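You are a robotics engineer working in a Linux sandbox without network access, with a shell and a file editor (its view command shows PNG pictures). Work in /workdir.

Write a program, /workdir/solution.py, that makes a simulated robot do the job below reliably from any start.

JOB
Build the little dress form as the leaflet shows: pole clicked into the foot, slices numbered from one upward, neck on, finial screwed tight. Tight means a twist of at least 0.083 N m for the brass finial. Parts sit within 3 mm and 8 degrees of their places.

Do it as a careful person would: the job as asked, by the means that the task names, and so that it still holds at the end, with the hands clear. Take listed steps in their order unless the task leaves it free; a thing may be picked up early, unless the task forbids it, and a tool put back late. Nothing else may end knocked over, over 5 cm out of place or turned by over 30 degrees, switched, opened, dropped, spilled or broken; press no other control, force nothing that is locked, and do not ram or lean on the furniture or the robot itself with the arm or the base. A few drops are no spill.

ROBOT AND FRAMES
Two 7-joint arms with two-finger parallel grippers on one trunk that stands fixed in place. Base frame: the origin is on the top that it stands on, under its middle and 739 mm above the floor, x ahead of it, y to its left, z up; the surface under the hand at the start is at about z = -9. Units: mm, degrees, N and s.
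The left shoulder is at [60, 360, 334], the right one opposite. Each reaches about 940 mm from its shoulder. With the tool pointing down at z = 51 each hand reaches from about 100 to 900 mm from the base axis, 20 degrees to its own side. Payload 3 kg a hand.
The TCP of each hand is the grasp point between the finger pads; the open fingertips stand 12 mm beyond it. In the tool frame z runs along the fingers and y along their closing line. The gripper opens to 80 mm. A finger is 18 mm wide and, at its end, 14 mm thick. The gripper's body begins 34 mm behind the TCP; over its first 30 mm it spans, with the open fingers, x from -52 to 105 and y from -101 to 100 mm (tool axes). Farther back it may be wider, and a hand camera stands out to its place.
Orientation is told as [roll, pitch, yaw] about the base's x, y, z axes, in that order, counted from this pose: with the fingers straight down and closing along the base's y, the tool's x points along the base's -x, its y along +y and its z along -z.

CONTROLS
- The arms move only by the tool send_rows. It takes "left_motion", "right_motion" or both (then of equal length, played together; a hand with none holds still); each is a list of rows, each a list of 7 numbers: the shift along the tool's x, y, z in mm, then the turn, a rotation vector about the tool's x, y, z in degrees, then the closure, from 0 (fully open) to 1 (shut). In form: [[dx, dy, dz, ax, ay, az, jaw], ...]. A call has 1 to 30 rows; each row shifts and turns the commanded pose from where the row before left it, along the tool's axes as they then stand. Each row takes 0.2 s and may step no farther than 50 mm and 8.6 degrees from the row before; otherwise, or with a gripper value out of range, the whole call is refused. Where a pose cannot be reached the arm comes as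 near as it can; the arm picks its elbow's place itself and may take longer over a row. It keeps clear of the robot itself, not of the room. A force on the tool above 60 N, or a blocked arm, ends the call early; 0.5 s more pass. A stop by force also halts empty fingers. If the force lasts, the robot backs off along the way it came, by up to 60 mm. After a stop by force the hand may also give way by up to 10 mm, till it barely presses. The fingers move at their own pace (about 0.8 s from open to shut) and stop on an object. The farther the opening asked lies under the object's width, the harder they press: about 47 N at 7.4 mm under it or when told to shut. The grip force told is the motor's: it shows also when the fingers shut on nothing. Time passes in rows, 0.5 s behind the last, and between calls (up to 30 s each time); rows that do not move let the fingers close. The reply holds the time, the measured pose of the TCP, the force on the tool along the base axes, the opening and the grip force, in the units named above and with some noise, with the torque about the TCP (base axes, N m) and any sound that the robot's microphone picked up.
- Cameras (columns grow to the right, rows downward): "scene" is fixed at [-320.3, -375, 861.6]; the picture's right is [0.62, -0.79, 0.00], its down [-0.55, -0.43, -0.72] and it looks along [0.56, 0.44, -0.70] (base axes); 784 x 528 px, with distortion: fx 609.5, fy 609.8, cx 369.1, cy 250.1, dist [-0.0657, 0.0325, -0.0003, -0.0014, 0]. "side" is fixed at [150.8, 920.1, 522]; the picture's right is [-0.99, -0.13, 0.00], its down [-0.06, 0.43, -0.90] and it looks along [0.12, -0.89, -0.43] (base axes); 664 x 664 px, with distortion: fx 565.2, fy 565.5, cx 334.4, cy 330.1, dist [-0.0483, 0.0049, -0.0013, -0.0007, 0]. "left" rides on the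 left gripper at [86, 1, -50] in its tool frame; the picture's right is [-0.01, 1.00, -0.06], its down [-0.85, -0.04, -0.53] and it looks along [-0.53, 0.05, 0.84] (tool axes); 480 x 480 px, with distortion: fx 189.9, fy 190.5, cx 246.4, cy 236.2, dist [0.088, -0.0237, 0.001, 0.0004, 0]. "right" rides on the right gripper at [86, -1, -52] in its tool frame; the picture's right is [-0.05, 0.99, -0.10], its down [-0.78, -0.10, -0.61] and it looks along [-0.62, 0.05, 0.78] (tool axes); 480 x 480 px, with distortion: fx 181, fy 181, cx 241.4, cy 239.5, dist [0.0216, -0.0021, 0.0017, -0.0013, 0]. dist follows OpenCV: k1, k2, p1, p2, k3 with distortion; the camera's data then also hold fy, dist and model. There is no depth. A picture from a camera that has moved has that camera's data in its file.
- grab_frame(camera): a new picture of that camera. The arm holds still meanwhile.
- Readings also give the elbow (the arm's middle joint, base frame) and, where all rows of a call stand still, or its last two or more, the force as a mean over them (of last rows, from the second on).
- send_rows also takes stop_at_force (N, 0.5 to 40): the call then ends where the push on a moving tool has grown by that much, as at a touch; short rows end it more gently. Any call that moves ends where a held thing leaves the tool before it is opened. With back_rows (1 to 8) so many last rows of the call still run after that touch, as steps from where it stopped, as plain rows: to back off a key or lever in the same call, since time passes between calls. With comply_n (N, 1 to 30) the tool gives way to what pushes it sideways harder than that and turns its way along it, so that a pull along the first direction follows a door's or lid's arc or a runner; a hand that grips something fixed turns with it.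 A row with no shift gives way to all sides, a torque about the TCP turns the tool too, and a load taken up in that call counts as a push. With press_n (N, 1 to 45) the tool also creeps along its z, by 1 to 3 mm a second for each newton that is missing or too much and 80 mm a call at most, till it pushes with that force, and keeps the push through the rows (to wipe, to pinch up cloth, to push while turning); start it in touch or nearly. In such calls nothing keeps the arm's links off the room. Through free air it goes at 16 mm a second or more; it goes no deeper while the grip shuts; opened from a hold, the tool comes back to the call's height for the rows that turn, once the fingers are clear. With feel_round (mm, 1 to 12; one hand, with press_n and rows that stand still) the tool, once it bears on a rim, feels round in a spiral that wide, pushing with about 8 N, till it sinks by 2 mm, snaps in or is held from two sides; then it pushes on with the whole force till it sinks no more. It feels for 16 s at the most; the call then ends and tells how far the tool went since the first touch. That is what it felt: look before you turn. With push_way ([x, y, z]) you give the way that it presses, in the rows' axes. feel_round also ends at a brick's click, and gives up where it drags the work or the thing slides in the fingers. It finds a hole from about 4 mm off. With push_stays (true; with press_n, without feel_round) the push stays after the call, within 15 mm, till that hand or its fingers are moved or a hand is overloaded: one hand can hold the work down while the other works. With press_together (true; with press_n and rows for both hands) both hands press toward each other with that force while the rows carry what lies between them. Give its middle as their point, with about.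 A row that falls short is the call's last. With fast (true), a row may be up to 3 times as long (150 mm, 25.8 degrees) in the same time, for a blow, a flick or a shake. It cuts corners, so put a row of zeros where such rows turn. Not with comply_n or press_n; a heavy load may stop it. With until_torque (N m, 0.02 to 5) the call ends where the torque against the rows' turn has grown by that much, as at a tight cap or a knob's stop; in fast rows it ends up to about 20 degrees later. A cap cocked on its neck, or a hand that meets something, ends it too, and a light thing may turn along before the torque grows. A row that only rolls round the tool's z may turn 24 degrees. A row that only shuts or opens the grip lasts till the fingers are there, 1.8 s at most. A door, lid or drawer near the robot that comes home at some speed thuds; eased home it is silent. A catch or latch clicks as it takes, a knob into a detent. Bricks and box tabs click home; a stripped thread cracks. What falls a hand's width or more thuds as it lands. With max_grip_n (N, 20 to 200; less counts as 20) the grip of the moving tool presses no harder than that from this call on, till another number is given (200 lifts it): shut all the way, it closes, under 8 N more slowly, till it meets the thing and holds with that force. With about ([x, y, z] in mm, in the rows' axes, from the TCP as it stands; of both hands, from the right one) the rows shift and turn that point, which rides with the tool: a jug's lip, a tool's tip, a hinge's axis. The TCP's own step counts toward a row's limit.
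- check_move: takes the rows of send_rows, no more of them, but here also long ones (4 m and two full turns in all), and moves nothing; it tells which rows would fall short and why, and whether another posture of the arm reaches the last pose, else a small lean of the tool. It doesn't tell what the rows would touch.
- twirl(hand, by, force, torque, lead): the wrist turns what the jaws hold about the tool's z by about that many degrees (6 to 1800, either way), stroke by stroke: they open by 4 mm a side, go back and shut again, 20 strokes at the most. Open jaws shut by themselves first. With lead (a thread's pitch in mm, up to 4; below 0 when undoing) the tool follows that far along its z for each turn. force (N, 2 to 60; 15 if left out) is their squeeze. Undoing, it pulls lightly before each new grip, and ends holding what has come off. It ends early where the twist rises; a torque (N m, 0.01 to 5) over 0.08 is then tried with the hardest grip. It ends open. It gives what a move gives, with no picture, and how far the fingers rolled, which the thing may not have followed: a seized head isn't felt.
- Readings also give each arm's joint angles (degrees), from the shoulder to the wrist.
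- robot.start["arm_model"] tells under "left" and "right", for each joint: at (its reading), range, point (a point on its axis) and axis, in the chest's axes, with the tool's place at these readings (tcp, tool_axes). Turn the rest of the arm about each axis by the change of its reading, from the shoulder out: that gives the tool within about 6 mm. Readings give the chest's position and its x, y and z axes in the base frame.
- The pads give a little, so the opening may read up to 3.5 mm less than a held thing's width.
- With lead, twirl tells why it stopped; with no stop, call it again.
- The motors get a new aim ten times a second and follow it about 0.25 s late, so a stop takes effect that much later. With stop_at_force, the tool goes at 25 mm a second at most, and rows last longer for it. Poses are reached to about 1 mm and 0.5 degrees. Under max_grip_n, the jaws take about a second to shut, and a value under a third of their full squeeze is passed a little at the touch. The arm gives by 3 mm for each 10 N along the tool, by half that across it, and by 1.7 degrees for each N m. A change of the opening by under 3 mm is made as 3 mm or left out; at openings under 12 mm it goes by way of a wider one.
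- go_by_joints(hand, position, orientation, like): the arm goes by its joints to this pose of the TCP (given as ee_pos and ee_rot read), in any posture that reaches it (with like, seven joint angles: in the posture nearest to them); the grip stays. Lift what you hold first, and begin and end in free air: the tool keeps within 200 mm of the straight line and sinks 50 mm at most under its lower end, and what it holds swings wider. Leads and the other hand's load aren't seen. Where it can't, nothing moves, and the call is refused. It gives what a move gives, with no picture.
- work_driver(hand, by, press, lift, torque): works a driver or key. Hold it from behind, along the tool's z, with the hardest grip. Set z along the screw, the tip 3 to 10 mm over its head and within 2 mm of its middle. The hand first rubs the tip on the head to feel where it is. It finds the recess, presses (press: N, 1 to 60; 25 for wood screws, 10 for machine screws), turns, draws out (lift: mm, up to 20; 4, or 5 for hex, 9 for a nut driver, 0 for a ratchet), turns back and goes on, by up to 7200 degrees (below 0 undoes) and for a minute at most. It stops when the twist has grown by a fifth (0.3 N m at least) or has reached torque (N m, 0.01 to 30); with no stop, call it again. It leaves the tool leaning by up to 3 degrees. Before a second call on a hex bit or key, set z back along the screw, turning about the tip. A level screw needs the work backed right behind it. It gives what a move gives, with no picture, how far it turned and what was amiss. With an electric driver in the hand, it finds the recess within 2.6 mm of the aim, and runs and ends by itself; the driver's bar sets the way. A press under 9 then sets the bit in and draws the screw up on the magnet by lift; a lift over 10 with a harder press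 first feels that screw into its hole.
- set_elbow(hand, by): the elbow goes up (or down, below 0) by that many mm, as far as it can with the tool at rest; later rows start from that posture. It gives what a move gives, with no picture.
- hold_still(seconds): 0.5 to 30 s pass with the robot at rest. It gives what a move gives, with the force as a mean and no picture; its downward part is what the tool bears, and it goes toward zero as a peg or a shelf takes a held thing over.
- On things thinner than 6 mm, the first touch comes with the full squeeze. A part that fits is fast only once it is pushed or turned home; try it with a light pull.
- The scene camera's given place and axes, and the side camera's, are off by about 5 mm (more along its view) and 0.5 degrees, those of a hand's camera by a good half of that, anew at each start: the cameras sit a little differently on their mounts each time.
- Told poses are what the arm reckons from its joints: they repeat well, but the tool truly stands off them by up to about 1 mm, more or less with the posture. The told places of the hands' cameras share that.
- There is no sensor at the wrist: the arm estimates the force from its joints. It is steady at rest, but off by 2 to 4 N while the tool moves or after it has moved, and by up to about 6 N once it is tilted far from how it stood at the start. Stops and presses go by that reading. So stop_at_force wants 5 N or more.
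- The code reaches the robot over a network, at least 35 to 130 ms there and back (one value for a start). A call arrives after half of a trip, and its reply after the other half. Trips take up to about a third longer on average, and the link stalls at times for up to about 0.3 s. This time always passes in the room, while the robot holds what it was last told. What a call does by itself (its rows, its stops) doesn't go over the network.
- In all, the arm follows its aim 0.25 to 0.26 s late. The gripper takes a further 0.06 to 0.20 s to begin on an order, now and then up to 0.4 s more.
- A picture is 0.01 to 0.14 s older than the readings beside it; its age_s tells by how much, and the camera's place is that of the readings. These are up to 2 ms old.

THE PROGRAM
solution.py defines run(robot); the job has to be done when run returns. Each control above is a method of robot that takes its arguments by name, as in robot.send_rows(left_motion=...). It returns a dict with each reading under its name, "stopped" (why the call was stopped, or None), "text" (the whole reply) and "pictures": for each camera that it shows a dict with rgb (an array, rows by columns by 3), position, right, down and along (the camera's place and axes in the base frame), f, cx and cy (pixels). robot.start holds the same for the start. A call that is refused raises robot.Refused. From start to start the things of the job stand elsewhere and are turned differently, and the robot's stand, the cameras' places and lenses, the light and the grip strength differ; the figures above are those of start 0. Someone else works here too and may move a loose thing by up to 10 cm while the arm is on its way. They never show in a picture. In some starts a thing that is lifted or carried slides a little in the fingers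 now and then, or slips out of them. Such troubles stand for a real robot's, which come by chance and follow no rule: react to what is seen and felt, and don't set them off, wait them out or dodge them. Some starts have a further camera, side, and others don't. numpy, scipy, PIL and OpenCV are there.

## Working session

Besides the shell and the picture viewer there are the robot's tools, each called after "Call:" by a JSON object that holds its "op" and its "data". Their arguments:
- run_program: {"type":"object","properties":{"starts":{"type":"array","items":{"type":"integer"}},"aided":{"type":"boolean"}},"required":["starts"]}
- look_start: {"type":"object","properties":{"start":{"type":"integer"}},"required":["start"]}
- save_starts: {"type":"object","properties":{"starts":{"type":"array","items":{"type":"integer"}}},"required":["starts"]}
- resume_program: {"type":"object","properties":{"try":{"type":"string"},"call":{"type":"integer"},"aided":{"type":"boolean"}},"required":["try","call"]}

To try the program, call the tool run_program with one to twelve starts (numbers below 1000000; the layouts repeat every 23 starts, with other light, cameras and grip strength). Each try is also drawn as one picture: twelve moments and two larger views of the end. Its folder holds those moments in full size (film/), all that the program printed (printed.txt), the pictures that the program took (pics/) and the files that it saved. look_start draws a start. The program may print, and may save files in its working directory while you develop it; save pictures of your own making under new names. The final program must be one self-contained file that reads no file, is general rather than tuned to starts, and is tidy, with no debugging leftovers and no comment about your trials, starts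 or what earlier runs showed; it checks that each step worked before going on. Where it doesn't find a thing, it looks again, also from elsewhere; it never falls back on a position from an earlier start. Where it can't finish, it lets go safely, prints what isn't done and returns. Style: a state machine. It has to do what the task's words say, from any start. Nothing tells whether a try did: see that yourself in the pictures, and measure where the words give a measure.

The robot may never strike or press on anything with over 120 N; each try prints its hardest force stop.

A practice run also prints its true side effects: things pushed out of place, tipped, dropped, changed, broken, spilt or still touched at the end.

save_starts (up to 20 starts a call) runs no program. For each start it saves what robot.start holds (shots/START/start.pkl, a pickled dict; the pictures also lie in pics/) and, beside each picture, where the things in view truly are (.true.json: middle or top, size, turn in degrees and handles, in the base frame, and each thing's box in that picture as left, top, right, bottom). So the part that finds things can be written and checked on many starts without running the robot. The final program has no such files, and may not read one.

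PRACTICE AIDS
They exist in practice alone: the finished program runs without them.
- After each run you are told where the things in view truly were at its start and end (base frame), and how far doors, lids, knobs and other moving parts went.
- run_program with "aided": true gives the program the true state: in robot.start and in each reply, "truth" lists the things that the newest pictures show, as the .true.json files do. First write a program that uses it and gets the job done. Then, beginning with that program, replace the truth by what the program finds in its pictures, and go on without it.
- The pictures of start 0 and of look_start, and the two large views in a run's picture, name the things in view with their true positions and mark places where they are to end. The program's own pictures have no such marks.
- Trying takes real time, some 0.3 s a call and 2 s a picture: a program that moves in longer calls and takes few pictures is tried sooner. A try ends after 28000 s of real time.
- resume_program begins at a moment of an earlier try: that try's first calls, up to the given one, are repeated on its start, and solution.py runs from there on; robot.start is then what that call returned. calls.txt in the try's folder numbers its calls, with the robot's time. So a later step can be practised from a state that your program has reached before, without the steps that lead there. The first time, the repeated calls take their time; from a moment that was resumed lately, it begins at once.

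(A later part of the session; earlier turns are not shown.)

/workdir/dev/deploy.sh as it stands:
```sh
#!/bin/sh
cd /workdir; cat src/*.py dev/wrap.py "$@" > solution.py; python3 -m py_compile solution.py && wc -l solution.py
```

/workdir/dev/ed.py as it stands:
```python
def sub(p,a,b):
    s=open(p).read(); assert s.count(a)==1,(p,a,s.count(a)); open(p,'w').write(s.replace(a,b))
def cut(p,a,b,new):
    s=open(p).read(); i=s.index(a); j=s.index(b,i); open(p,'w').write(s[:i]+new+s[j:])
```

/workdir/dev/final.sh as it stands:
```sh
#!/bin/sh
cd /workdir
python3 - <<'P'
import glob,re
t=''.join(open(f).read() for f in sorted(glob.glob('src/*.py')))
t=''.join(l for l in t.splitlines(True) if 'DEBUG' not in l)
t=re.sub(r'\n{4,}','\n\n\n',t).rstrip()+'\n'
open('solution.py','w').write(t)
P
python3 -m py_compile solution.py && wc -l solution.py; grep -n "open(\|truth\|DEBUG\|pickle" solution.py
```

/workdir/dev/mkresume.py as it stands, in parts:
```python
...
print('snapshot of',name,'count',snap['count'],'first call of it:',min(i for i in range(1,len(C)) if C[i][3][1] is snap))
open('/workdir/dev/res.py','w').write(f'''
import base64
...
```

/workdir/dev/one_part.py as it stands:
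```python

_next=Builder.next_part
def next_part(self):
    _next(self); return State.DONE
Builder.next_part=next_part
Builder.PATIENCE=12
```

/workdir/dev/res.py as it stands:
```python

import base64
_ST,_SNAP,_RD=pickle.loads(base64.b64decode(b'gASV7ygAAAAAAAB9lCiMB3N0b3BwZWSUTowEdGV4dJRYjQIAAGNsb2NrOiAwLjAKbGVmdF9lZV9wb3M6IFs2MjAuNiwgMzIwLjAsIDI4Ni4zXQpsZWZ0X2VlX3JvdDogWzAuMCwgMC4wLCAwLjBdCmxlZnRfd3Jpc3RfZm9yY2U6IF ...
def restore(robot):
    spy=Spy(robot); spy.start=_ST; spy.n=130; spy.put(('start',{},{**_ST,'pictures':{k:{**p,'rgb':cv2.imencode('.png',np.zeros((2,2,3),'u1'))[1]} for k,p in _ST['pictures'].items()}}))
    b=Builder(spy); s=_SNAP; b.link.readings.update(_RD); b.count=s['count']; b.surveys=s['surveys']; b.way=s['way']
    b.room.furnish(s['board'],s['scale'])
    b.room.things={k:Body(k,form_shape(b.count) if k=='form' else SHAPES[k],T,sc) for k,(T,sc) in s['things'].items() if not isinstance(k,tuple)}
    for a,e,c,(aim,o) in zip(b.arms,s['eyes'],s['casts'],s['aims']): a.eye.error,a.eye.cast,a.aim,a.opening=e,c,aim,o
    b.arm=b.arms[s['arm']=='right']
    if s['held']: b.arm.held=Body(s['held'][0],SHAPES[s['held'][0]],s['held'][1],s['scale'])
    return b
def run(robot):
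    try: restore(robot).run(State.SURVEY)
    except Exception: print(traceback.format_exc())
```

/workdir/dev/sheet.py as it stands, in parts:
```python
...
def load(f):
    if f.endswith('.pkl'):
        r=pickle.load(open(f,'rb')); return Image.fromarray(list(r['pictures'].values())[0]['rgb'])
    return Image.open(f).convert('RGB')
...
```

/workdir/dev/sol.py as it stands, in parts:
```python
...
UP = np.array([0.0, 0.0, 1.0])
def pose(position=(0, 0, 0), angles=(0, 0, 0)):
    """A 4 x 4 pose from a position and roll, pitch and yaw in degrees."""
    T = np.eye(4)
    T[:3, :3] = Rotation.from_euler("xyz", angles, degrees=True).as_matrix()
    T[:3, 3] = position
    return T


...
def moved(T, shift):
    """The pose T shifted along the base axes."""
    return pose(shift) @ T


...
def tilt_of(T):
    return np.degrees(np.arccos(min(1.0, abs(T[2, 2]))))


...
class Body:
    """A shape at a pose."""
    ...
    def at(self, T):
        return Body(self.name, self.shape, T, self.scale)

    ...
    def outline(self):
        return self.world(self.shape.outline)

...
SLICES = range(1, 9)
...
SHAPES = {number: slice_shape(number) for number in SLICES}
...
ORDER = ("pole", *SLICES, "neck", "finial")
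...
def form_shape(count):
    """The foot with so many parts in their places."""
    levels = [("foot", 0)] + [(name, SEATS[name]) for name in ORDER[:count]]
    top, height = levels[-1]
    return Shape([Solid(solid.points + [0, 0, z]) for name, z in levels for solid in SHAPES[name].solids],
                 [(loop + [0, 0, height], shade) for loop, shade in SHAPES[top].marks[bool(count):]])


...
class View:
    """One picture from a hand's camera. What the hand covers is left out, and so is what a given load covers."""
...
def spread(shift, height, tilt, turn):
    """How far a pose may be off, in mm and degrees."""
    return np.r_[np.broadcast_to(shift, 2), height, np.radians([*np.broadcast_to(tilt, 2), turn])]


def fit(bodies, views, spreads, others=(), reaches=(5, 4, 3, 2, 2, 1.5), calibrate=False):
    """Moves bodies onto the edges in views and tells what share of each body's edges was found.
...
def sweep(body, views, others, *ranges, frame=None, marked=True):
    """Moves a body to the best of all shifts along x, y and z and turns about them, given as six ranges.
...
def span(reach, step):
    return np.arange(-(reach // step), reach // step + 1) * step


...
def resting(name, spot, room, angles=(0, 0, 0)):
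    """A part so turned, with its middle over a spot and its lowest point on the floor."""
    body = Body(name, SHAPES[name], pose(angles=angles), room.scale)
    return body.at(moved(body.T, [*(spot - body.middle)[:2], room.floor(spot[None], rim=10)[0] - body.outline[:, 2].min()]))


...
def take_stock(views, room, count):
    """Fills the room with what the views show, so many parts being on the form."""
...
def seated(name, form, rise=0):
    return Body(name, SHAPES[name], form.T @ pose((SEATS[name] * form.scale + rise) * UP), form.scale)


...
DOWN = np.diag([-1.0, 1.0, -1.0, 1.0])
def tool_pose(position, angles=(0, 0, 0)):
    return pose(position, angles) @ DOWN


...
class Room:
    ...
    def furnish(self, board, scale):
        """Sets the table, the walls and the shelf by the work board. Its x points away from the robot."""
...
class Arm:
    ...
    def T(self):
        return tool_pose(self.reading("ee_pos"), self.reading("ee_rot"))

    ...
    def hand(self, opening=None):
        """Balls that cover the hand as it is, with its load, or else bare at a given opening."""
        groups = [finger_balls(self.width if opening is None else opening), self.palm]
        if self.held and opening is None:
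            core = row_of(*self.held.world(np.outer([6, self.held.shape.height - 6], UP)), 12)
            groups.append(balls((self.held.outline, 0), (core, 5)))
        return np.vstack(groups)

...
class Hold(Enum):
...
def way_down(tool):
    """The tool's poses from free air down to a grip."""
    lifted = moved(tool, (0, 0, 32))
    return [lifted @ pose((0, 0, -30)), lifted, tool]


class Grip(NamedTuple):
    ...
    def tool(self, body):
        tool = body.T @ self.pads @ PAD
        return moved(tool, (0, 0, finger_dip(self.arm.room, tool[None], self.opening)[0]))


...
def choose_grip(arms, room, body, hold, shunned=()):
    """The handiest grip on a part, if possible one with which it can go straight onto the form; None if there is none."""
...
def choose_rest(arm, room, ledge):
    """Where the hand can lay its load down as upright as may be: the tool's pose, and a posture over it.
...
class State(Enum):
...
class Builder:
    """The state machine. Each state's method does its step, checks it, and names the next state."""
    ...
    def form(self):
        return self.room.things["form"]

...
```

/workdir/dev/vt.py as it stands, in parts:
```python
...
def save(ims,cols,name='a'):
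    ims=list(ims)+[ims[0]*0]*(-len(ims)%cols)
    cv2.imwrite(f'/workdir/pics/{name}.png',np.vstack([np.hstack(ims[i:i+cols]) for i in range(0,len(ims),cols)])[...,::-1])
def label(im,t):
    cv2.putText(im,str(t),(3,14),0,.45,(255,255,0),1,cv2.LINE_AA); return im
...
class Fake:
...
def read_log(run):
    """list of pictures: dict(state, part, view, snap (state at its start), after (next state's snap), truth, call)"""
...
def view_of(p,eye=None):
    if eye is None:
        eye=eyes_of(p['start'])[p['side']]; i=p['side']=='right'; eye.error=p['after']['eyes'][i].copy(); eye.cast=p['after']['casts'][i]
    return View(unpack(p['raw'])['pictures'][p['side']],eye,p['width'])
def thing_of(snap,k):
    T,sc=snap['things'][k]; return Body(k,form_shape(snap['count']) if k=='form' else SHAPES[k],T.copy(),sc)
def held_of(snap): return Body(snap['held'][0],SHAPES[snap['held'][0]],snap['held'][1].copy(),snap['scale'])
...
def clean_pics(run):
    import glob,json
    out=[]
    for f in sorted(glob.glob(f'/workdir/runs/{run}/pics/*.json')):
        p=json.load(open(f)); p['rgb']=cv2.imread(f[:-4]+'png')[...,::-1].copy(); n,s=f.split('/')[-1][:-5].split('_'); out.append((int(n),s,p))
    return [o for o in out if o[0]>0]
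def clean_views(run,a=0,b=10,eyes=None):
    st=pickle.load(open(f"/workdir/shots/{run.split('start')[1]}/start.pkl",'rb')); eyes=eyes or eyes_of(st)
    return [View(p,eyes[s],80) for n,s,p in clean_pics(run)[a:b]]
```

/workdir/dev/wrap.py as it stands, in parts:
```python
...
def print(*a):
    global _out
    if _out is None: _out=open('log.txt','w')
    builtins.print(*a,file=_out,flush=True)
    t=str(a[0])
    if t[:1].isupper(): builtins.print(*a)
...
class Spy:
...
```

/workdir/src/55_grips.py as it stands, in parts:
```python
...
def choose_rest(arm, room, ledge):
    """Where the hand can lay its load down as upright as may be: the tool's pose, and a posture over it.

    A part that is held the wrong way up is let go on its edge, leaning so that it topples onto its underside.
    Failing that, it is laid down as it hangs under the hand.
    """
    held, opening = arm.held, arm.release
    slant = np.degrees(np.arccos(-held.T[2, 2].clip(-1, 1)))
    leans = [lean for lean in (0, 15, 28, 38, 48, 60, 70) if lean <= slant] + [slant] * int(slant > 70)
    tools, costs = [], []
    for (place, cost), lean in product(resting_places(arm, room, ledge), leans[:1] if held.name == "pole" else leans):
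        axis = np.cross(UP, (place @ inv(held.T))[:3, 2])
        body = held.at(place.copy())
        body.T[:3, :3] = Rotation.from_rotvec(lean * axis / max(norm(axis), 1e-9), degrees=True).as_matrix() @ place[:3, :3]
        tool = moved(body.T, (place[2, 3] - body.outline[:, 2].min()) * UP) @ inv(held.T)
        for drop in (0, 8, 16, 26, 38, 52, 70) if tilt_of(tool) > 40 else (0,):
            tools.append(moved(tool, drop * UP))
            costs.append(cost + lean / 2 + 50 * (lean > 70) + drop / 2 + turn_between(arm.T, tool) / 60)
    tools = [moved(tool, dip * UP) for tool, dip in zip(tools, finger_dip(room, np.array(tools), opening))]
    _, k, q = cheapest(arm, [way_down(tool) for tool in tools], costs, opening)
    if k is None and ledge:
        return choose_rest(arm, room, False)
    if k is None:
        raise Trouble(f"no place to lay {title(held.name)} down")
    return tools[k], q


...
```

```bash
cd /workdir && cat > dev/n1146.py <<'E'
run='078_start1146'
st=pickle.load(open('shots/1146/start.pkl','rb'))
R=pickle.load(open('/tmp/r1146.pkl','rb'))
def mk(i):
    b=Builder(Fake(st)); board,sc,th=R[i]; b.room.furnish(board,sc); b.count=9
    b.room.things={k:Body(n,form_shape(9) if n=='form' else SHAPES[n],T.copy(),sc if n!='leaflet' else 1) for k,(n,T) in th.items()}
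    for a in b.arms: b.link.readings[a.side+'_joint angles']=a.park_q
    return b
def put(b,a,T,q):
    b.link.readings[a.side+'_joint angles']=q; b.link.readings[a.side+'_ee_pos']=T[:3,3]
    b.link.readings[a.side+'_ee_rot']=Rotation.from_matrix((T@DOWN)[:3,:3]).as_euler('xyz',degrees=True)
def plan(b,name='neck'):
    n=b.room.things[name]; g=choose_grip(b.arms,b.room,n,Hold.SIDES); a=g.arm; T=g.tool(n)
    a.held=n.at(inv(T)@n.T); del b.room.things[name]; put(b,a,way_down(T)[0],g.q); b.link.readings[a.side+'_width']=n.breadth-2
    t0=time.time(); tool,q=choose_rest(a,b.room,False); h=a.held.at(tool@a.held.T)
    print(a.side,'grip tilt %.0f'%tilt_of(T),'tcp z %.1f'%(T[2,3]-b.room.board[2,3]),'| rest tilt %.0f'%np.degrees(np.arccos(-tool[2,2])),'lean %.0f'%np.degrees(np.arccos(h.T[2,2])),'drop %.1f'%(h.outline[:,2].min()-b.room.board[2,3]),tool[:3,3],'%.1fs'%(time.time()-t0))
E
./py <<'E'
exec(open('dev/n1146.py').read())
for i in range(5): plan(mk(i))
E
grep -l "set_down.*neck\|neck.*set_down\|SET_DOWN.*neck" runs/*/log.txt | head -20; grep -n "set_down" runs/063*/log.txt | head -5
```

```text
left grip tilt 27 tcp z 15.5 | rest tilt 83 lean 70 drop 37.8 [269.74 120.91  58.36] 5.4s
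left grip tilt 27 tcp z 15.4 | rest tilt 83 lean 70 drop 37.7 [269.64 120.6   58.75] 5.2s
left grip tilt 27 tcp z 15.5 | rest tilt 83 lean 70 drop 37.7 [267.97 119.63  58.94] 5.5s
left grip tilt 27 tcp z 15.4 | rest tilt 83 lean 70 drop 37.6 [268.85 118.69  58.51] 5.3s
left grip tilt 27 tcp z 15.5 | rest tilt 83 lean 70 drop 37.9 [268.24 120.18  58.39] 5.4s
runs/032_start4/log.txt
runs/037_start6/log.txt
runs/042_start50/log.txt
runs/044_start1016/log.txt
runs/051_start1028/log.txt
runs/059_start1062/log.txt
runs/059_start1068/log.txt
runs/061_start1081/log.txt
runs/062_start1085/log.txt
runs/063_start1097/log.txt
runs/063_start1104/log.txt
runs/063_start1096/log.txt:150:set_down 8 call 213 pic 44 t 324.4
runs/063_start1097/log.txt:161:set_down 8 call 240 pic 56 t 381.3
runs/063_start1097/log.txt:217:set_down neck call 285 pic 63 t 460.8
runs/063_start1098/log.txt:186:set_down 8 call 255 pic 56 t 417.3
runs/063_start1099/log.txt:159:set_down 8 call 231 pic 54 t 406.1
```

```bash
cd /workdir && for r in 042_start50 044_start1016 051_start1028 059_start1062 059_start1068 061_start1081 062_start1085 063_start1097 063_start1104; do echo "$r: $(grep -E '^(fetch|set_down|survey|lower|inspect|recover) neck' runs/$r/log.txt | awk '{printf "%s ", substr($1,1,4)}')"; done; cat dev/calls.py | head -30; ./py <<'E'
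import glob,os
rows=[]
for d in sorted(glob.glob('runs/0[4-7]*/log.txt')):
    t=open(d).read()
    if 'set_down' not in t: continue
    run=d.split('/')[1]
    f=open(f'runs/{run}/log.pkl','rb'); S=[]; rd={}
    while True:
        try: name,kw,r=pickle.load(f)
        except Exception: break
        if name=='state': S.append([kw,r,[]])
        elif name in('send_rows','go_by_joints') and not isinstance(r,str) and S: S[-1][2].append({k:v for k,v in r.items() if k.endswith(('pos','rot','width','finger_force'))})
    for i,(s,sn,C) in enumerate(S):
        if s!='set_down' or not sn['held'] or not C: continue
        h=held_of(sn); side=sn['arm']; slant=np.degrees(np.arccos(-h.T[2,2]))
        if slant<60: continue
        k=next((j for j,c in enumerate(C) if c[side+'_finger_force']<5),None)
        if not k or len(C)-k!=3: continue
        c=C[k-1]; T=tool_pose(c[side+'_ee_pos'],c[side+'_ee_rot']); b=h.at(T@h.T)
        nx=next((x[1]['things'][h.name][0] for x in S[i+1:] if x[0]=='fetch' and h.name in x[1]['things']),None)
        rows.append((str(h.name),run,round(slant),round(np.degrees(np.arccos(b.T[2,2]))),round(b.outline[:,2].min()-sn['board'][2,3]),None if nx is None else round(np.degrees(np.arccos(nx[2,2].clip(-1,1))))))
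for r in sorted(rows): print(*r)
E
```

```text
042_start50: fetc set_ fetc insp 
044_start1016: fetc set_ fetc lowe insp 
051_start1028: fetc set_ fetc lowe insp 
059_start1062: fetc set_ fetc lowe insp reco surv 
059_start1068: fetc reco surv fetc lowe reco lowe reco set_ fetc lowe insp 
061_start1081: fetc set_ fetc lowe reco lowe insp 
062_start1085: fetc set_ fetc lowe insp 
063_start1097: fetc set_ fetc lowe insp 
063_start1104: fetc set_ fetc lowe insp 
def calls_of(run):
    f=open(f'/workdir/runs/{run}/log.pkl','rb'); out=[None]; st=('?',dict(arm='right',count=0))
    while True:
        try: name,kw,r=pickle.load(f)
        except Exception: break
        if name=='start': out[0]=(name,kw,r,None); continue
        if name=='state': st=(kw,r); continue
        out.append((name,kw,r,st))
    return out
def show_calls(run,a,b):
    C=calls_of(run)
    for i in range(a,min(b+1,len(C))):
        name,kw,r,st=C[i]; s=st[1]['arm'] if 'hand' not in kw else kw['hand']
        for k in kw:
            if k.endswith('_motion'): s=k[:-7]
        if isinstance(r,str): print(i,name,'REFUSED',r[:80]); continue
        if name=='grab_frame': print(i,st[0],'pic',kw); continue
        m=kw.get(s+'_motion'); o={k:v for k,v in kw.items() if not k.endswith('_motion') and k not in('like','position','orientation','hand')}
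        print(i,st[0],name[:6],s[0],(len(m),np.sum(m,0)[:6].round(1).tolist(),round(m[-1][6],2)) if m else '',o or '',r[s+'_ee_pos'],r[s+'_ee_rot'],'F',r[s+'_wrist_force'],'Tz',r[s+'_wrist_torque'][2],'w',r[s+'_width'],(r['stopped'] or '')[:30],r.get('heard',''),'t',r['clock'])
2 053_start1038 153 70 70 0
4 059_start1066 144 70 1 0
4 074_start1111 153 70 7 0
7 068_start1122 78 15 0 0
finial 040_start2 92 38 0 0
finial 040_start2 147 70 25 115
finial 053_start1037 94 38 8 0
neck 059_start1068 63 15 1 0
pole 044_start1021 75 0 58 None
```

```bash
cd /workdir && python3 - <<'E'
exec(open('dev/ed.py').read())
G='src/55_grips.py'
sub(G,'''    A part that is held the wrong way up is let go on its edge, leaning so that it topples onto its underside.
    Failing that, it is laid down as it hangs under the hand.
''','''    A slice that is held the wrong way up is let go on its edge, leaning so that it topples onto its underside;
    the neck and the finial are turned over by way of their sides. Failing that, a part is laid down as it hangs.
''')
sub(G,'''    leans = [lean for lean in (0, 15, 28, 38, 48, 60, 70) if lean <= slant] + [slant] * int(slant > 70)
''','''    over = [60, 70] if held.name in SLICES else [95, 105] * int(slant > 130)
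    leans = [lean for lean in (0, 15, 28, 38, 48, *over) if lean <= slant] + [slant] * int(slant > 70)
''')
sub(G,'50 * (lean > 70)','50 * (lean == slant > 70)')
E
cat dev/wrap.py; cat > dev/mkclean.py <<'E'
# ./py RUN CALL COUNT ARM < dev/mkclean.py  -> dev/res.py (resume a clean run with a survey)
import base64
run,call,count,side=sys.argv[1],int(sys.argv[2]),int(sys.argv[3]),sys.argv[4]
st=pickle.load(open(f"shots/{run.split('start')[1]}/start.pkl",'rb'))
b=Builder(Fake(st)); take_stock(clean_views(run,0,10,{a.side:a.eye for a in b.arms}),b.room,0)
st['pictures']={k:{a:x for a,x in p.items() if a!='rgb'} for k,p in st['pictures'].items()}; st.pop('truth',None)
snap=dict(board=b.room.board,scale=b.room.scale,things={k:(t.T,t.scale) for k,t in b.room.things.items() if k not in ORDER[:count+1] and not isinstance(k,tuple)},eyes=[(a.eye.error,a.eye.cast) for a in b.arms])
open('/workdir/dev/res.py','w').write(f'''
import base64
_ST,_SNAP=pickle.loads(base64.b64decode({base64.b64encode(pickle.dumps((st,snap)))!r}))
def restore(robot):
    spy=Spy(robot); spy.start=_ST; spy.n={call}; spy.put(('start',{{}},{{**_ST,'pictures':{{k:{{**p,'rgb':cv2.imencode('.png',np.zeros((2,2,3),'u1'))[1]}} for k,p in _ST['pictures'].items()}}}}))
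    b=Builder(spy); s=_SNAP; b.link.call('hold_still',seconds=0.5); b.count={count}; b.surveys=1; b.fastened={{'pole'}}
    b.room.furnish(s['board'],s['scale'])
    b.room.things={{k:Body(k,form_shape(b.count) if k=='form' else SHAPES[k],T,sc) for k,(T,sc) in s['things'].items()}}
    b.room.around.append(seated('pole',b.form))
    for a,(e,c) in zip(b.arms,s['eyes']): a.eye.error,a.eye.cast,a.aim,a.opening=e,c,a.T,a.width
    b.arm=b.arms[{side!r}=='right']
    return b
def run(robot):
    try: restore(robot).run(State.RECOVER)
    except Exception: print(traceback.format_exc())
''')
E
./py <<'E'
exec(open('dev/n1146.py').read())
for i in range(3): plan(mk(i))
for name,leans in (('neck',[(95,0),(0,95)]),('finial',[(0,90),(0,116)])):
  for lean in leans:
    for yaw in (0,90,180,270):
        b=mk(0); b.room.things.pop('neck'); b.room.things[name]=resting(name,np.array([270,100,0.]),b.room,(*lean,yaw)); print(name,lean,yaw,end=' '); plan(b,name)
E
./py 078_start1146 298 9 left < dev/mkclean.py && dev/deploy.sh dev/res.py dev/one_part.py
```

```text
# ---- dev wrapper
DEBUG = True
import builtins
_out=None
def print(*a):
    global _out
    if _out is None: _out=open('log.txt','w')
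    builtins.print(*a,file=_out,flush=True)
    t=str(a[0])
    if t[:1].isupper(): builtins.print(*a)
import pickle, time, traceback
np.set_printoptions(precision=2, suppress=True, linewidth=170)
def key_(n):
    for i,k in enumerate(['one','two','three','four','five','six','seven','eight']):
        if n==f'number {k} slice': return i+1
    return n.split()[-1]
def pack(r):
    r=dict(r); r['pictures']={k:{**p,'rgb':cv2.imencode('.png',p['rgb'],[cv2.IMWRITE_PNG_COMPRESSION,1])[1]} for k,p in r.get('pictures',{}).items()}
    return r
class Spy:
    def __init__(s,robot):
        s.r=robot; s.Refused=robot.Refused; s.start=robot.start; s.n=0; s.pics=0; s.truth={}
        s.f=None if 'replay' in vars(type(robot)) else open('log.pkl','wb'); s.put(('start',{},pack(robot.start)))
    def put(s,x):
        if s.f: pickle.dump(x,s.f); s.f.flush()
    def __getattr__(s,name):
        def call(**kw):
            s.n+=1
            try: r=getattr(s.r,name)(**kw)
            except s.Refused as e:
                s.put((name,kw,str(e))); print('   !refused',s.n,name,str(e)[:110]); raise
            s.put((name,kw,pack(r))); s.pics+=name=='grab_frame'
            for t in r.get('truth',[]) if name=='grab_frame' else []: s.truth[key_(t['name'])]=t
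            odd=[l[:90] for l in r['text'].split('\n') if l.startswith(('heard','stopped','fingers rolled')) or 'leant' in l or 'short' in l]
            if odd: print('   !',s.n,name,odd)
            return r
        return call
def _state(name):
    old=getattr(Builder,name)
    def new(self):
        spy=self.link.robot; t=time.process_time()
        print(f"{name} {ORDER[min(self.count,10)]} call {spy.n} pic {spy.pics} t {self.link.readings['clock']}")
        spy.put(('state',name,dict(count=self.count,arm=self.arm.side,things={k:(b.T,b.scale) for k,b in self.room.things.items()},board=self.room.board,scale=self.room.scale,
            eyes=[a.eye.error.copy() for a in self.arms],casts=[a.eye.cast for a in self.arms],held=self.arm.held and (self.arm.held.name,self.arm.held.T),way=self.way,surveys=self.surveys,aims=[(a.aim,a.opening) for a in self.arms])))
        try: return old(self)
        finally:
            a=self.arm
            if name=='survey':
                print('   eyes',[a.eye.error[:3] for a in self.arms],'scale %.3f'%self.room.scale,'cpu %.0f'%(time.process_time()-t),{k:round(np.degrees(np.arccos(b.T[2,2].clip(-1,1)))) for k,b in self.room.things.items() if b.T[2,2]<.9995})
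                E=[b.world(b.shape.height/2*UP)-spy.truth[k]['centre'] for k,b in self.room.things.items() if k in spy.truth and k in ORDER]
                if E: print('   err mean',np.mean(E,0),'max',np.abs(E).max(0))
            if name in('fetch','line_up') and a.held:
                H=DOWN@a.held.T
                print('   held',a.side,H[:3,3],Rotation.from_matrix(H[:3,:3]).as_euler('xyz',degrees=True).round(1),'w',a.width,'tool',a.reading('ee_pos'),a.reading('ee_rot'))
            if name=='line_up' and self.way: print('   hover off',(a.T-self.way[1])[:3,3],'form',self.form.T[:3,3],'%.1f'%yaw_of(self.form.T),[spy.truth['foot'][k] for k in('centre','yaw')] if 'foot' in spy.truth else '')
    setattr(Builder,name,new)
for _s in State:
    if _s is not State.DONE: _state(_s.name.lower())
_run=run
def run(robot):
    try: _run(Spy(robot))
    except Exception: print(traceback.format_exc())
left grip tilt 27 tcp z 15.5 | rest tilt 58 lean 95 drop 7.8 [270.16 122.15  28.44] 4.8s
left grip tilt 27 tcp z 15.4 | rest tilt 58 lean 95 drop 7.7 [270.05 121.81  29.01] 4.6s
left grip tilt 27 tcp z 15.5 | rest tilt 58 lean 95 drop 7.7 [267.6  121.61  29.  ] 4.6s
neck (95, 0) 0 right grip tilt 32 tcp z 20.8 | rest tilt 48 lean 15 drop -0.2 [269.44 121.95  17.4 ] 4.7s
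neck (95, 0) 90 right grip tilt 32 tcp z 20.8 | rest tilt 48 lean 15 drop -0.1 [306.74 116.83  17.44] 4.6s
neck (95, 0) 180 left grip tilt 32 tcp z 20.8 | rest tilt 48 lean 15 drop -0.2 [270.84 117.71  17.43] 4.1s
neck (95, 0) 270 left grip tilt 32 tcp z 20.8 | rest tilt 48 lean 15 drop -0.2 [271.67 119.36  17.43] 3.9s
neck (0, 95) 0 right grip tilt 32 tcp z 20.8 | rest tilt 48 lean 15 drop -0.1 [306.74 116.83  17.44] 4.7s
neck (0, 95) 90 left grip tilt 32 tcp z 20.8 | rest tilt 48 lean 15 drop -0.2 [270.84 117.71  17.43] 4.3s
neck (0, 95) 180 left grip tilt 32 tcp z 20.8 | rest tilt 48 lean 15 drop -0.2 [271.67 119.36  17.43] 4.2s
neck (0, 95) 270 right grip tilt 32 tcp z 20.8 | rest tilt 48 lean 15 drop -0.2 [269.44 121.95  17.4 ] 4.7s
finial (0, 90) 0 left grip tilt 27 tcp z 19.2 | rest tilt 48 lean 15 drop 0.2 [266.85 119.71  17.1 ] 8.2s
finial (0, 90) 90 left grip tilt 27 tcp z 19.2 | rest tilt 48 lean 15 drop 0.2 [270.84 117.71  17.12] 8.8s
finial (0, 90) 180 right grip tilt 27 tcp z 19.2 | rest tilt 48 lean 15 drop 0.2 [271.67 119.36  17.11] 11.1s
finial (0, 90) 270 left grip tilt 27 tcp z 19.2 | rest tilt 48 lean 15 drop 0.2 [269.44 121.95  17.13] 8.7s
finial (0, 116) 0 left grip tilt 26 tcp z 19.2 | rest tilt 52 lean 38 drop -0.2 [269.39 119.53  20.01] 9.5s
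finial (0, 116) 90 right grip tilt 35 tcp z 18.7 | rest tilt 53 lean 28 drop -0.2 [269.97 118.71  18.65] 11.7s
finial (0, 116) 180 left grip tilt 38 tcp z 22.6 | rest tilt 53 lean 28 drop -0.2 [274.45 119.55  18.69] 8.7s
finial (0, 116) 270 left grip tilt 26 tcp z 19.2 | rest tilt 52 lean 38 drop -0.2 [269.25 119.41  20.02] 9.3s
2178 solution.py
```

Call:
{"op": "resume_program", "data": {"try": "078_start1146", "call": 298}}

```text
start 1146: the program ran to its end; ended at 669 s after 108 calls; force stops 0; side effects: none; picture: runs/080_start1146/film.png
truly, at the start (base frame, mm): iron foot middle [298.0, -140.0, 31.0], turned -113.0 degrees; number one slice middle [431.0, -440.0, 10.0], turned -10.0 degrees; number two slice middle [358.0, 3.0, 10.0], turned 115.0 degrees; number three slice middle [137.0, -158.0, 5.0], turned 89.0 degrees; number four slice middle [450.0, -61.0, 10.0], turned 11.0 degrees; number five slice middle [220.0, 98.0, 10.0], turned -72.0 degrees; number six slice middle [207.0, -40.0, 10.0], turned -25.0 degrees; number seven slice middle [356.0, -344.0, 10.0], turned 76.0 degrees; number eight slice middle [272.0, -494.0, 10.0], turned 177.0 degrees; wooden neck middle [259.0, 140.0, 11.0], turned 29.0 degrees; flat pole middle [415.0, -270.0, 94.0], turned 86.0 degrees; brass finial middle [386.0, 181.0, 17.0], turned 45.0 degrees; leaflet middle [594.0, -174.0, 129.0], turned -94.0 degrees; blue work board middle [330.0, -155.0, 12.0], turned -94.0 degrees; orange t-shirt middle [335.0, 367.0, 27.0], its own corners (two of the hem, then the upper outer ends) [[346.0, 332.0, 3.0], [351.0, 358.0, -2.0], [424.0, 418.0, -2.0], [232.0, 346.0, -2.0]], the middle of its top edge [320.0, 412.0, -2.0], 21% lying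 open
truly, at the end (base frame, mm): iron foot middle [298.0, -141.0, 31.0], turned -113.0 degrees; number one slice middle [298.0, -141.0, 68.0], turned 67.0 degrees; number two slice middle [298.0, -140.0, 83.0], turned 67.0 degrees; number three slice middle [298.0, -140.0, 99.0], turned -113.0 degrees; number four slice middle [298.0, -140.0, 115.0], turned -114.0 degrees; number five slice middle [298.0, -140.0, 130.0], turned -114.0 degrees; number six slice middle [298.0, -141.0, 146.0], turned -111.0 degrees; number seven slice middle [298.0, -140.0, 162.0], turned 67.0 degrees; number eight slice middle [298.0, -140.0, 177.0], turned -113.0 degrees; wooden neck middle [298.0, -140.0, 194.0], turned 67.0 degrees; flat pole middle [298.0, -141.0, 126.0], turned 67.0 degrees; brass finial middle [386.0, 181.0, 17.0], turned 45.0 degrees; blue work board middle [330.0, -155.0, 12.0], turned -94.0 degrees; leaflet middle [594.0, -174.0, 129.0], turned -94.0 degrees
Not done: the finial
```

```bash
cd /workdir && cut -c1-170 runs/080_start1146/log.txt | head -60
```

```text
recover neck call 299 pic 0 t 475.3
survey neck call 301 pic 0 t 478.3
   guess neck [383.72 180.58   6.3 ] [0.4, 0.34]
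   guess finial [386.14 181.43  16.9 ] [0.8, 0.63]
   guess neck [221.01 100.33  11.27] [0.71, 0.92]
   mounted neck 0.2 [0.22 0.02 8.73]
   eyes [array([-1.79,  0.71,  0.95]), array([-1.24,  1.07, -6.26])] scale 1.051 cpu 13 {'neck': 180}
fetch neck call 324 pic 10 t 518.2
   recognise neck 0.96
   load 1 0.8 [3.06 0.04 2.15]
   held right [3.06 0.04 2.15] [ 156.7  -15.8 -121.8] w 29.2 tool [236.   95.   76.9] [  0.  -27.3 160.4]
line_up neck call 335 pic 12 t 546.0
   held right [3.06 0.04 2.15] [ 156.7  -15.8 -121.8] w 29.2 tool [236.   95.   76.9] [  0.  -27.3 160.4]
set_down neck call 335 pic 12 t 546.0
   recognise neck 0.05
survey neck call 343 pic 13 t 564.2
   guess neck [384.16 180.58   4.72] [0.41, 0.41]
   guess finial [386.24 181.36  16.89] [0.74, 0.54]
   guess neck [245.19 118.53  11.13] [0.95, 0.7]
   guess finial [242.21 124.45  12.57] [0.58, 0.59]
   eyes [array([-2.1 ,  0.66,  0.85]), array([-1.18,  1.1 , -6.1 ])] scale 1.051 cpu 18 {}
fetch neck call 366 pic 23 t 604.7
   recognise neck 0.99
   load 1 0.81 [ -1.09   0.25 -12.93]
   held left [ -1.09   0.25 -12.93] [-0.1  0.7  0.1] w 29.2 tool [245.1 119.7  78. ] [ -0.2   0.3 161. ]
line_up neck call 377 pic 25 t 637.9
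   load 1 0.8 [ -1.13   0.26 -12.91]
   form 0.61 tip 0.61 [0.18 0.13 0.07]
   held left [ -1.13   0.26 -12.91] [0.1 0.8 0.2] w 29.2 tool [ 299.  -140.9  239.6] [   0.    -0.7 -112.2]
   hover off [ 0.31 -0.2  11.5 ] form [ 298.84 -139.93    3.96] 67.9 
lower neck call 381 pic 26 t 644.2
   ! 383 send_rows ['stopped in row 8 (left hand): the force on the tool changed by as much as was asked; the c']
   lowered 12.8 [0. 0.] off [ 0.26 -0.18]
   ! 386 send_rows ['stopped in row 4 (left hand): the force on the tool changed by as much as was asked; the c']
   lowered 11.5 [0. 0.] off [-0.63 -0.26]
   ! 389 send_rows ['stopped in row 4 (left hand): the force on the tool changed by as much as was asked; the c']
   lowered 11.7 [1.21 0.7 ] off [1.09 0.02]
   ! 396 send_rows ['stopped in row 4 (left hand): the force on the tool changed by as much as was asked; the c']
   lowered 12.4 [-0.29  1.37] off [-0.08  0.94]
   lowered 27.2 [-1.39  0.15] off [-0.82  0.41]
inspect neck call 403 pic 26 t 666.6
   mounted neck 0.74 [ 0.01  0.61 -0.28]
Not done: the finial
```

```bash
cd /workdir && dev/final.sh; ./py <<'E'
P=clean_pics('078_start1145'); print(' '.join(f'{i}:{n}{s[0]}' for i,(n,s,p) in enumerate(P) if 9<i<45))
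ims=[]
for i in range(21,31):
    ims.append(label(cv2.resize(P[i][2]['rgb'][40:400,60:420],(260,260),interpolation=cv2.INTER_AREA),f'{i} {P[i][1]} {np.round(P[i][2]["position"]).astype(int)}'))
save(ims,5)
E
grep -n grab runs/078_start1145/calls.txt | sed -n 20,32p | cut -d: -f2 | cut -d' ' -f1,2 | tr '\n' ';'
```

```text
2079 solution.py
10:37r 11:47r 12:49r 13:58r 14:63r 15:73r 16:77r 17:86r 18:90r 19:100r 20:102r 21:109r 22:114r 23:122r 24:125r 25:132r 26:139r 27:141r 28:143r 29:146r 30:148r 31:153l 32:155l 33:157l 34:159l 35:162l 36:166l 37:175l 38:182l 39:185l 40:187l 41:189l 42:191l 43:196r 44:198r
82 133.5;84 136.6;90 146.1;94 151.5;101 160.4;104 165.9;110 174.3;116 182.6;118 185.3;120 190.4;122 193.8;124 197.1;128 204.9;
```

View /workdir/pics/a.png

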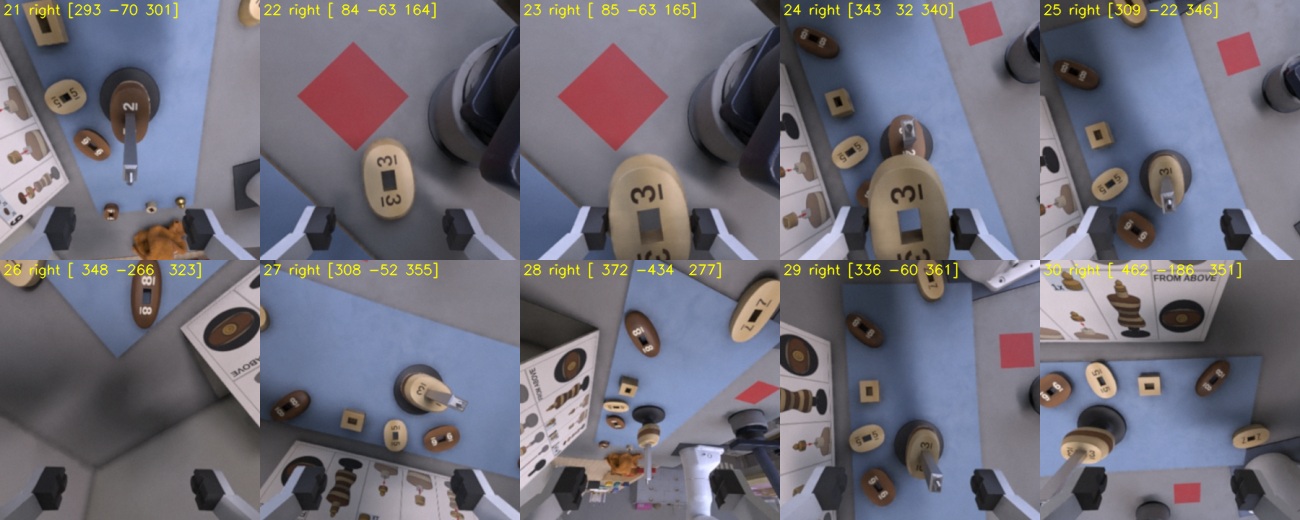

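```bash
cd /workdir && ./py <<'E'
run='078_start1145'
st=pickle.load(open('shots/1145/start.pkl','rb'))
b=Builder(Fake(st)); eyes={a.side:a.eye for a in b.arms}
P=clean_pics(run)
def vs(a,c,o=80): return [View(p,eyes[s],o) for n,s,p in P[a:c]]
take_stock(vs(0,10),b.room,0); z=b.form.T[2,3]
out=[]
for i in range(10,len(P)):
    v=vs(i,i+1,60)[0]; s=[]
    for xy in ((331,14),(302,8)):
        f=Body('foot',SHAPES['foot'],pose([*xy,z]),b.room.scale); s.append(fit([f],[v],[spread(2,.1,.05,.1)],reaches=(4,4,3.6))[0])
    out.append(f'{i}:{P[i][0]}{P[i][1][0]}'+('A' if s[0]>s[1]+.15 else 'B' if s[1]>s[0]+.15 else '?'))
print(' '.join(out))
E
```

```text
10:37rA 11:47rA 12:49rA 13:58rA 14:63rA 15:73rA 16:77rA 17:86rA 18:90rA 19:100rA 20:102rA 21:109rA 22:114r? 23:122r? 24:125rA 25:132rA 26:139r? 27:141rA 28:143rA 29:146rA 30:148rA 31:153l? 32:155lA 33:157lA 34:159lA 35:162lA 36:166l? 37:175l? 38:182l? 39:185lA 40:187lA 41:189lA 42:191lA 43:196r? 44:198rA 45:200rA 46:202rA 47:205rA 48:209rA 49:217rA 50:220rA 51:229rA 52:234rA 53:242rA 54:245rA 55:252rA 56:256rA 57:265rA 58:267rA 59:306rA 60:317rA 61:321r? 62:330r? 63:338r? 64:342l? 65:350l? 66:357l? 67:359lA 68:361lA 69:364lA 70:366lA 71:370r? 72:372rA 73:374rA 74:376rA 75:378rA 76:383rA 77:390rA 78:394rB 79:396r? 80:398rB 81:400rB 82:402r? 83:404rB 84:408l? 85:410lB 86:412lB 87:415lB 88:417lB 89:420r? 90:431rB 91:435rB 92:443rB 93:452r? 94:457l? 95:465l? 96:467l? 97:474lB 98:477l? 99:485l? 100:487lB 101:495lB 102:501r? 103:509r? 104:511rB 105:680rB
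```

```bash
cd /workdir && ./py <<'E'
P=clean_pics('078_start1145')
ims=[]
for i in (58,59,60,61,62,63,64,65,76,77,78,80):
    ims.append(label(cv2.resize(P[i][2]['rgb'][20:420,40:440],(220,220),interpolation=cv2.INTER_AREA),f'{i} {P[i][1]} {np.round(P[i][2]["position"]).astype(int)}'))
save(ims,6)
E
n=$(grep -n grab runs/078_start1145/calls.txt | sed -n 76p | cut -d: -f1); sed -n "$n,$((n+22))p" runs/078_start1145/calls.txt | tr '\n' ';'
```

```text
337 532.9 s grab_frame;338 550.8 s send_rows;339 553.3 s go_by_joints;340 560.9 s go_by_joints;341 561.0 s grab_frame;342 562.1 s send_rows;343 564.0 s send_rows;344 565.3 s send_rows;345 567.5 s send_rows;346 568.9 s send_rows;347 570.0 s send_rows;348 570.1 s grab_frame;349 579.1 s go_by_joints;350 584.5 s go_by_joints;351 584.6 s grab_frame;352 587.3 s go_by_joints;353 587.4 s grab_frame;354 589.9 s go_by_joints;355 590.0 s grab_frame;356 594.3 s go_by_joints;357 594.4 s grab_frame;358 596.9 s go_by_joints;359 597.0 s grab_frame;
```

View /workdir/pics/a.png

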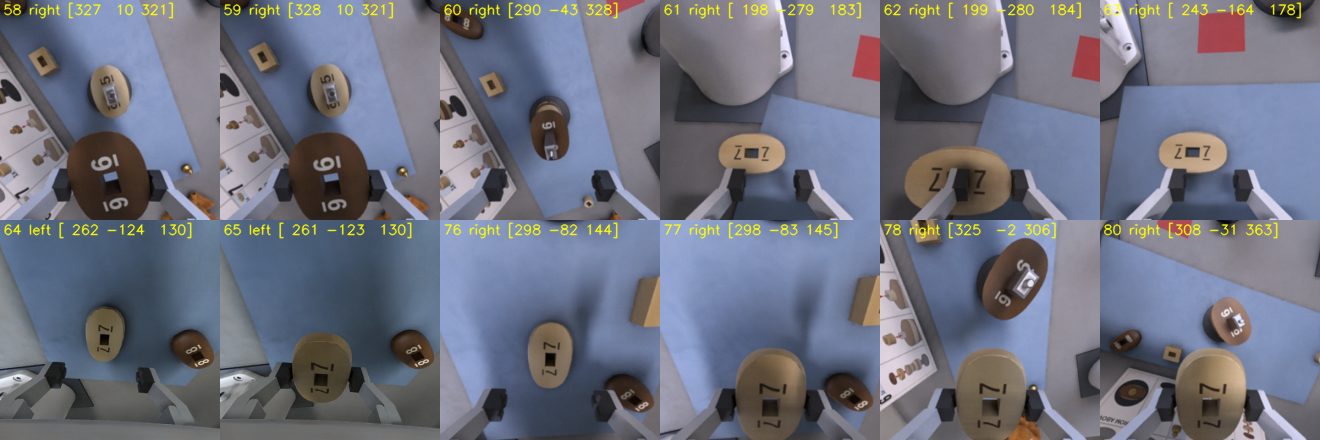

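```bash
cd /workdir && cat > dev/peek.py <<'E'
import pickle
def run(robot):
    s = dict(robot.start)
    print([l for l in s["text"].split("\n") if not l.startswith(("left", "chest"))])
    pickle.dump({k: v for k, v in s.items() if k != "pictures"}, open("at.pkl", "wb"))
E
cp dev/peek.py solution.py
```

```text
(no output)
```

Call:
{"op": "resume_program", "data": {"try": "078_start1145", "call": 348}}

```text
start 1145: the program ran to its end; ended at 570 s after 0 calls; force stops 0; side effects: form slice7 is still touched; picture: runs/081_start1145/film.png
truly, at the start (base frame, mm): iron foot middle [331.0, 14.0, 31.0], turned -114.0 degrees; number one slice middle [284.0, -158.0, 10.0], turned -104.0 degrees; number two slice middle [257.0, 183.0, 10.0], turned 86.0 degrees; number three slice middle [104.0, -51.0, 4.0], turned -142.0 degrees; number four slice middle [507.0, 298.0, 10.0], turned 65.0 degrees; number five slice middle [432.0, -34.0, 10.0], turned 3.0 degrees; number six slice middle [439.0, 70.0, 10.0], turned 109.0 degrees; number seven slice middle [203.0, -320.0, 10.0], turned -89.0 degrees; number eight slice middle [371.0, -257.0, 10.0], turned -55.0 degrees; wooden neck middle [390.0, 321.0, 11.0], turned 98.0 degrees; flat pole middle [397.0, -125.0, 94.0], turned 76.0 degrees; brass finial middle [306.0, 331.0, 17.0], turned 9.0 degrees; leaflet middle [595.0, -76.0, 129.0], turned -105.0 degrees; orange t-shirt middle [426.0, 516.0, 27.0], its own corners (two of the hem, then the upper outer ends) [[430.0, 480.0, 3.0], [440.0, 505.0, -3.0], [522.0, 552.0, -3.0], [320.0, 513.0, -3.0]], the middle of its top edge [418.0, 563.0, -2.0], 21% lying open; blue work board middle [332.0, 3.0, 11.0], turned -104.0 degrees
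truly, at the end (base frame, mm): iron foot middle [331.0, 14.0, 31.0], turned -114.0 degrees; number one slice middle [331.0, 14.0, 67.0], turned -113.0 degrees; number two slice middle [332.0, 14.0, 83.0], turned 67.0 degrees; number three slice middle [332.0, 14.0, 99.0], turned -116.0 degrees; number four slice middle [331.0, 14.0, 115.0], turned 64.0 degrees; number five slice middle [331.0, 14.0, 130.0], turned 66.0 degrees; number six slice middle [331.0, 14.0, 146.0], turned 65.0 degrees; number seven slice middle [272.0, -161.0, 72.0], turned -109.0 degrees; number eight slice middle [371.0, -257.0, 10.0], turned -55.0 degrees; wooden neck middle [390.0, 321.0, 11.0], turned 98.0 degrees; flat pole middle [331.0, 14.0, 126.0], turned 66.0 degrees; brass finial middle [306.0, 331.0, 17.0], turned 9.0 degrees; blue work board middle [332.0, 3.0, 11.0], turned -104.0 degrees; leaflet middle [595.0, -76.0, 129.0], turned -105.0 degrees
['taken']
```

Call:
{"op": "resume_program", "data": {"try": "078_start1145", "call": 349}}

```text
start 1145: the program ran to its end; ended at 579 s after 0 calls; force stops 0; side effects: form slice7 is still touched; picture: runs/082_start1145/film.png
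truly, at the start (base frame, mm): iron foot middle [331.0, 14.0, 31.0], turned -114.0 degrees; number one slice middle [284.0, -158.0, 10.0], turned -104.0 degrees; number two slice middle [257.0, 183.0, 10.0], turned 86.0 degrees; number three slice middle [104.0, -51.0, 4.0], turned -142.0 degrees; number four slice middle [507.0, 298.0, 10.0], turned 65.0 degrees; number five slice middle [432.0, -34.0, 10.0], turned 3.0 degrees; number six slice middle [439.0, 70.0, 10.0], turned 109.0 degrees; number seven slice middle [203.0, -320.0, 10.0], turned -89.0 degrees; number eight slice middle [371.0, -257.0, 10.0], turned -55.0 degrees; wooden neck middle [390.0, 321.0, 11.0], turned 98.0 degrees; flat pole middle [397.0, -125.0, 94.0], turned 76.0 degrees; brass finial middle [306.0, 331.0, 17.0], turned 9.0 degrees; leaflet middle [595.0, -76.0, 129.0], turned -105.0 degrees; orange t-shirt middle [426.0, 516.0, 27.0], its own corners (two of the hem, then the upper outer ends) [[430.0, 480.0, 3.0], [440.0, 505.0, -3.0], [522.0, 552.0, -3.0], [320.0, 513.0, -3.0]], the middle of its top edge [418.0, 563.0, -2.0], 21% lying open; blue work board middle [332.0, 3.0, 11.0], turned -104.0 degrees
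truly, at the end (base frame, mm): iron foot middle [302.0, 8.0, 31.0], turned -145.0 degrees; number one slice middle [301.0, 8.0, 67.0], turned -144.0 degrees; number two slice middle [302.0, 8.0, 83.0], turned 35.0 degrees; number three slice middle [302.0, 8.0, 99.0], turned -145.0 degrees; number four slice middle [303.0, 8.0, 115.0], turned 34.0 degrees; number five slice middle [303.0, 8.0, 130.0], turned 34.0 degrees; number six slice middle [302.0, 7.0, 146.0], turned 35.0 degrees; number seven slice middle [292.0, -114.0, 249.0], turned -109.0 degrees; number eight slice middle [370.0, -257.0, 10.0], turned -55.0 degrees; wooden neck middle [390.0, 321.0, 11.0], turned 98.0 degrees; flat pole middle [302.0, 8.0, 126.0], turned 35.0 degrees; brass finial middle [306.0, 331.0, 17.0], turned 9.0 degrees; blue work board middle [331.0, 3.0, 11.0], turned -104.0 degrees; leaflet middle [595.0, -76.0, 129.0], turned -105.0 degrees
['clock: 579.1', 'right_ee_pos: [292.3, -114.1, 259.2]', 'right_ee_rot: [-0.1, 0.0, -109.2]', 'right_wrist_force: [-1.4, -0.7, -1.7]', 'right_wrist_torque: [-0.13, -0.13, -0.1]', 'right_width: 53.9', 'right_finger_force: 16.5', 'right_joint angles: [48.2, -32.3, -1.6, 161.5, -1.1, 50.8, -203.3]', 'right_elbow: [-4.0, -436.1, 645.2]']
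```

```bash
cd /workdir && dev/final.sh; nproc; ./py <<'E'
import glob
from multiprocessing import Pool
def one(name,views,form,rises,marked=True,reaches=(3.4,3,2,2,1.5),dz=3):
    body,under=seated(name,form),[form.at(moved(form.T,-UP))]; z=body.T[2,3]
    sweep(body,views,under,[0],[0],rises,[0],[0],span(3,3),marked=marked)
    s=fit([body],views,[spread(.6,dz,1,3)],under,reaches)[0]
    return s,body.T[2,3]-z
def work(run):
    out=[]
    for p in read_log(run):
        if p['state'] not in('inspect','line_up'): continue
        v=view_of(p); sn=p['snap' if p['state']=='inspect' else 'after']; form=thing_of(sn,'form')
        out.append((run,p['call'],p['state'],p['part'],[one(p['part'],[v],form,range(0,9,2)),one(p['part'],[v],form,[0]),one(p['part'],[v],form,range(-2,9,1),False),one(p['part'],[v],form,range(-2,9,1))]))
    return out
runs=[d.split('/')[1] for d in sorted(glob.glob('runs/0[5-6]*/log.pkl'))]
with Pool(4) as pool: R=sum(pool.map(work,runs),[])
pickle.dump(R,open('/tmp/insp.pkl','wb'))
for st in('inspect','line_up'):
  for g,names in (('pole',['pole']),('slice',SLICES),('neck',['neck']),('finial',['finial'])):
    A=np.array([r[4] for r in R if r[2]==st and r[3] in names])
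    best=A[np.arange(len(A)),A[:,:2,0].argmax(1)]; A=np.concatenate([A,best[:,None]],1)
    print(st,g,len(A),'not seen',((A[...,0]<=.5)|(A[...,1]>3)).sum(0),'share pct',np.percentile(A[...,0],5 if st=='inspect' else 100,axis=0),'z sd',A[...,1].std(0))
E
```

```text
2079 solution.py
2
inspect pole 86 not seen [0 0 0 0 0] share pct [0.61 0.6  0.61 0.61 0.61] z sd [0.69 0.65 0.69 0.69 0.67]
inspect slice 681 not seen [ 9  3 11  8  6] share pct [0.71 0.71 0.69 0.7  0.71] z sd [1.07 0.88 1.08 1.07 0.9 ]
inspect neck 85 not seen [7 3 5 8 3] share pct [0.47 0.53 0.47 0.47 0.53] z sd [1.22 0.66 1.13 1.06 0.73]
inspect finial 84 not seen [0 0 0 0 0] share pct [0.57 0.56 0.57 0.57 0.57] z sd [0.6  0.61 0.59 0.59 0.6 ]
line_up pole 92 not seen [92 92 92 92 92] share pct [0.4  0.38 0.4  0.4  0.4 ] z sd [3.62 1.76 4.12 4.12 3.34]
line_up slice 689 not seen [602 601 601 602 601] share pct [0.78 0.78 0.79 0.78 0.78] z sd [4.11 2.09 4.72 4.7  3.49]
line_up neck 96 not seen [96 96 96 96 96] share pct [0.25 0.25 0.25 0.29 0.25] z sd [1.95 1.1  4.34 2.42 3.88]
line_up finial 84 not seen [84 84 84 84 84] share pct [0.38 0.38 0.36 0.36 0.38] z sd [3.18 0.83 3.52 3.52 2.64]
```

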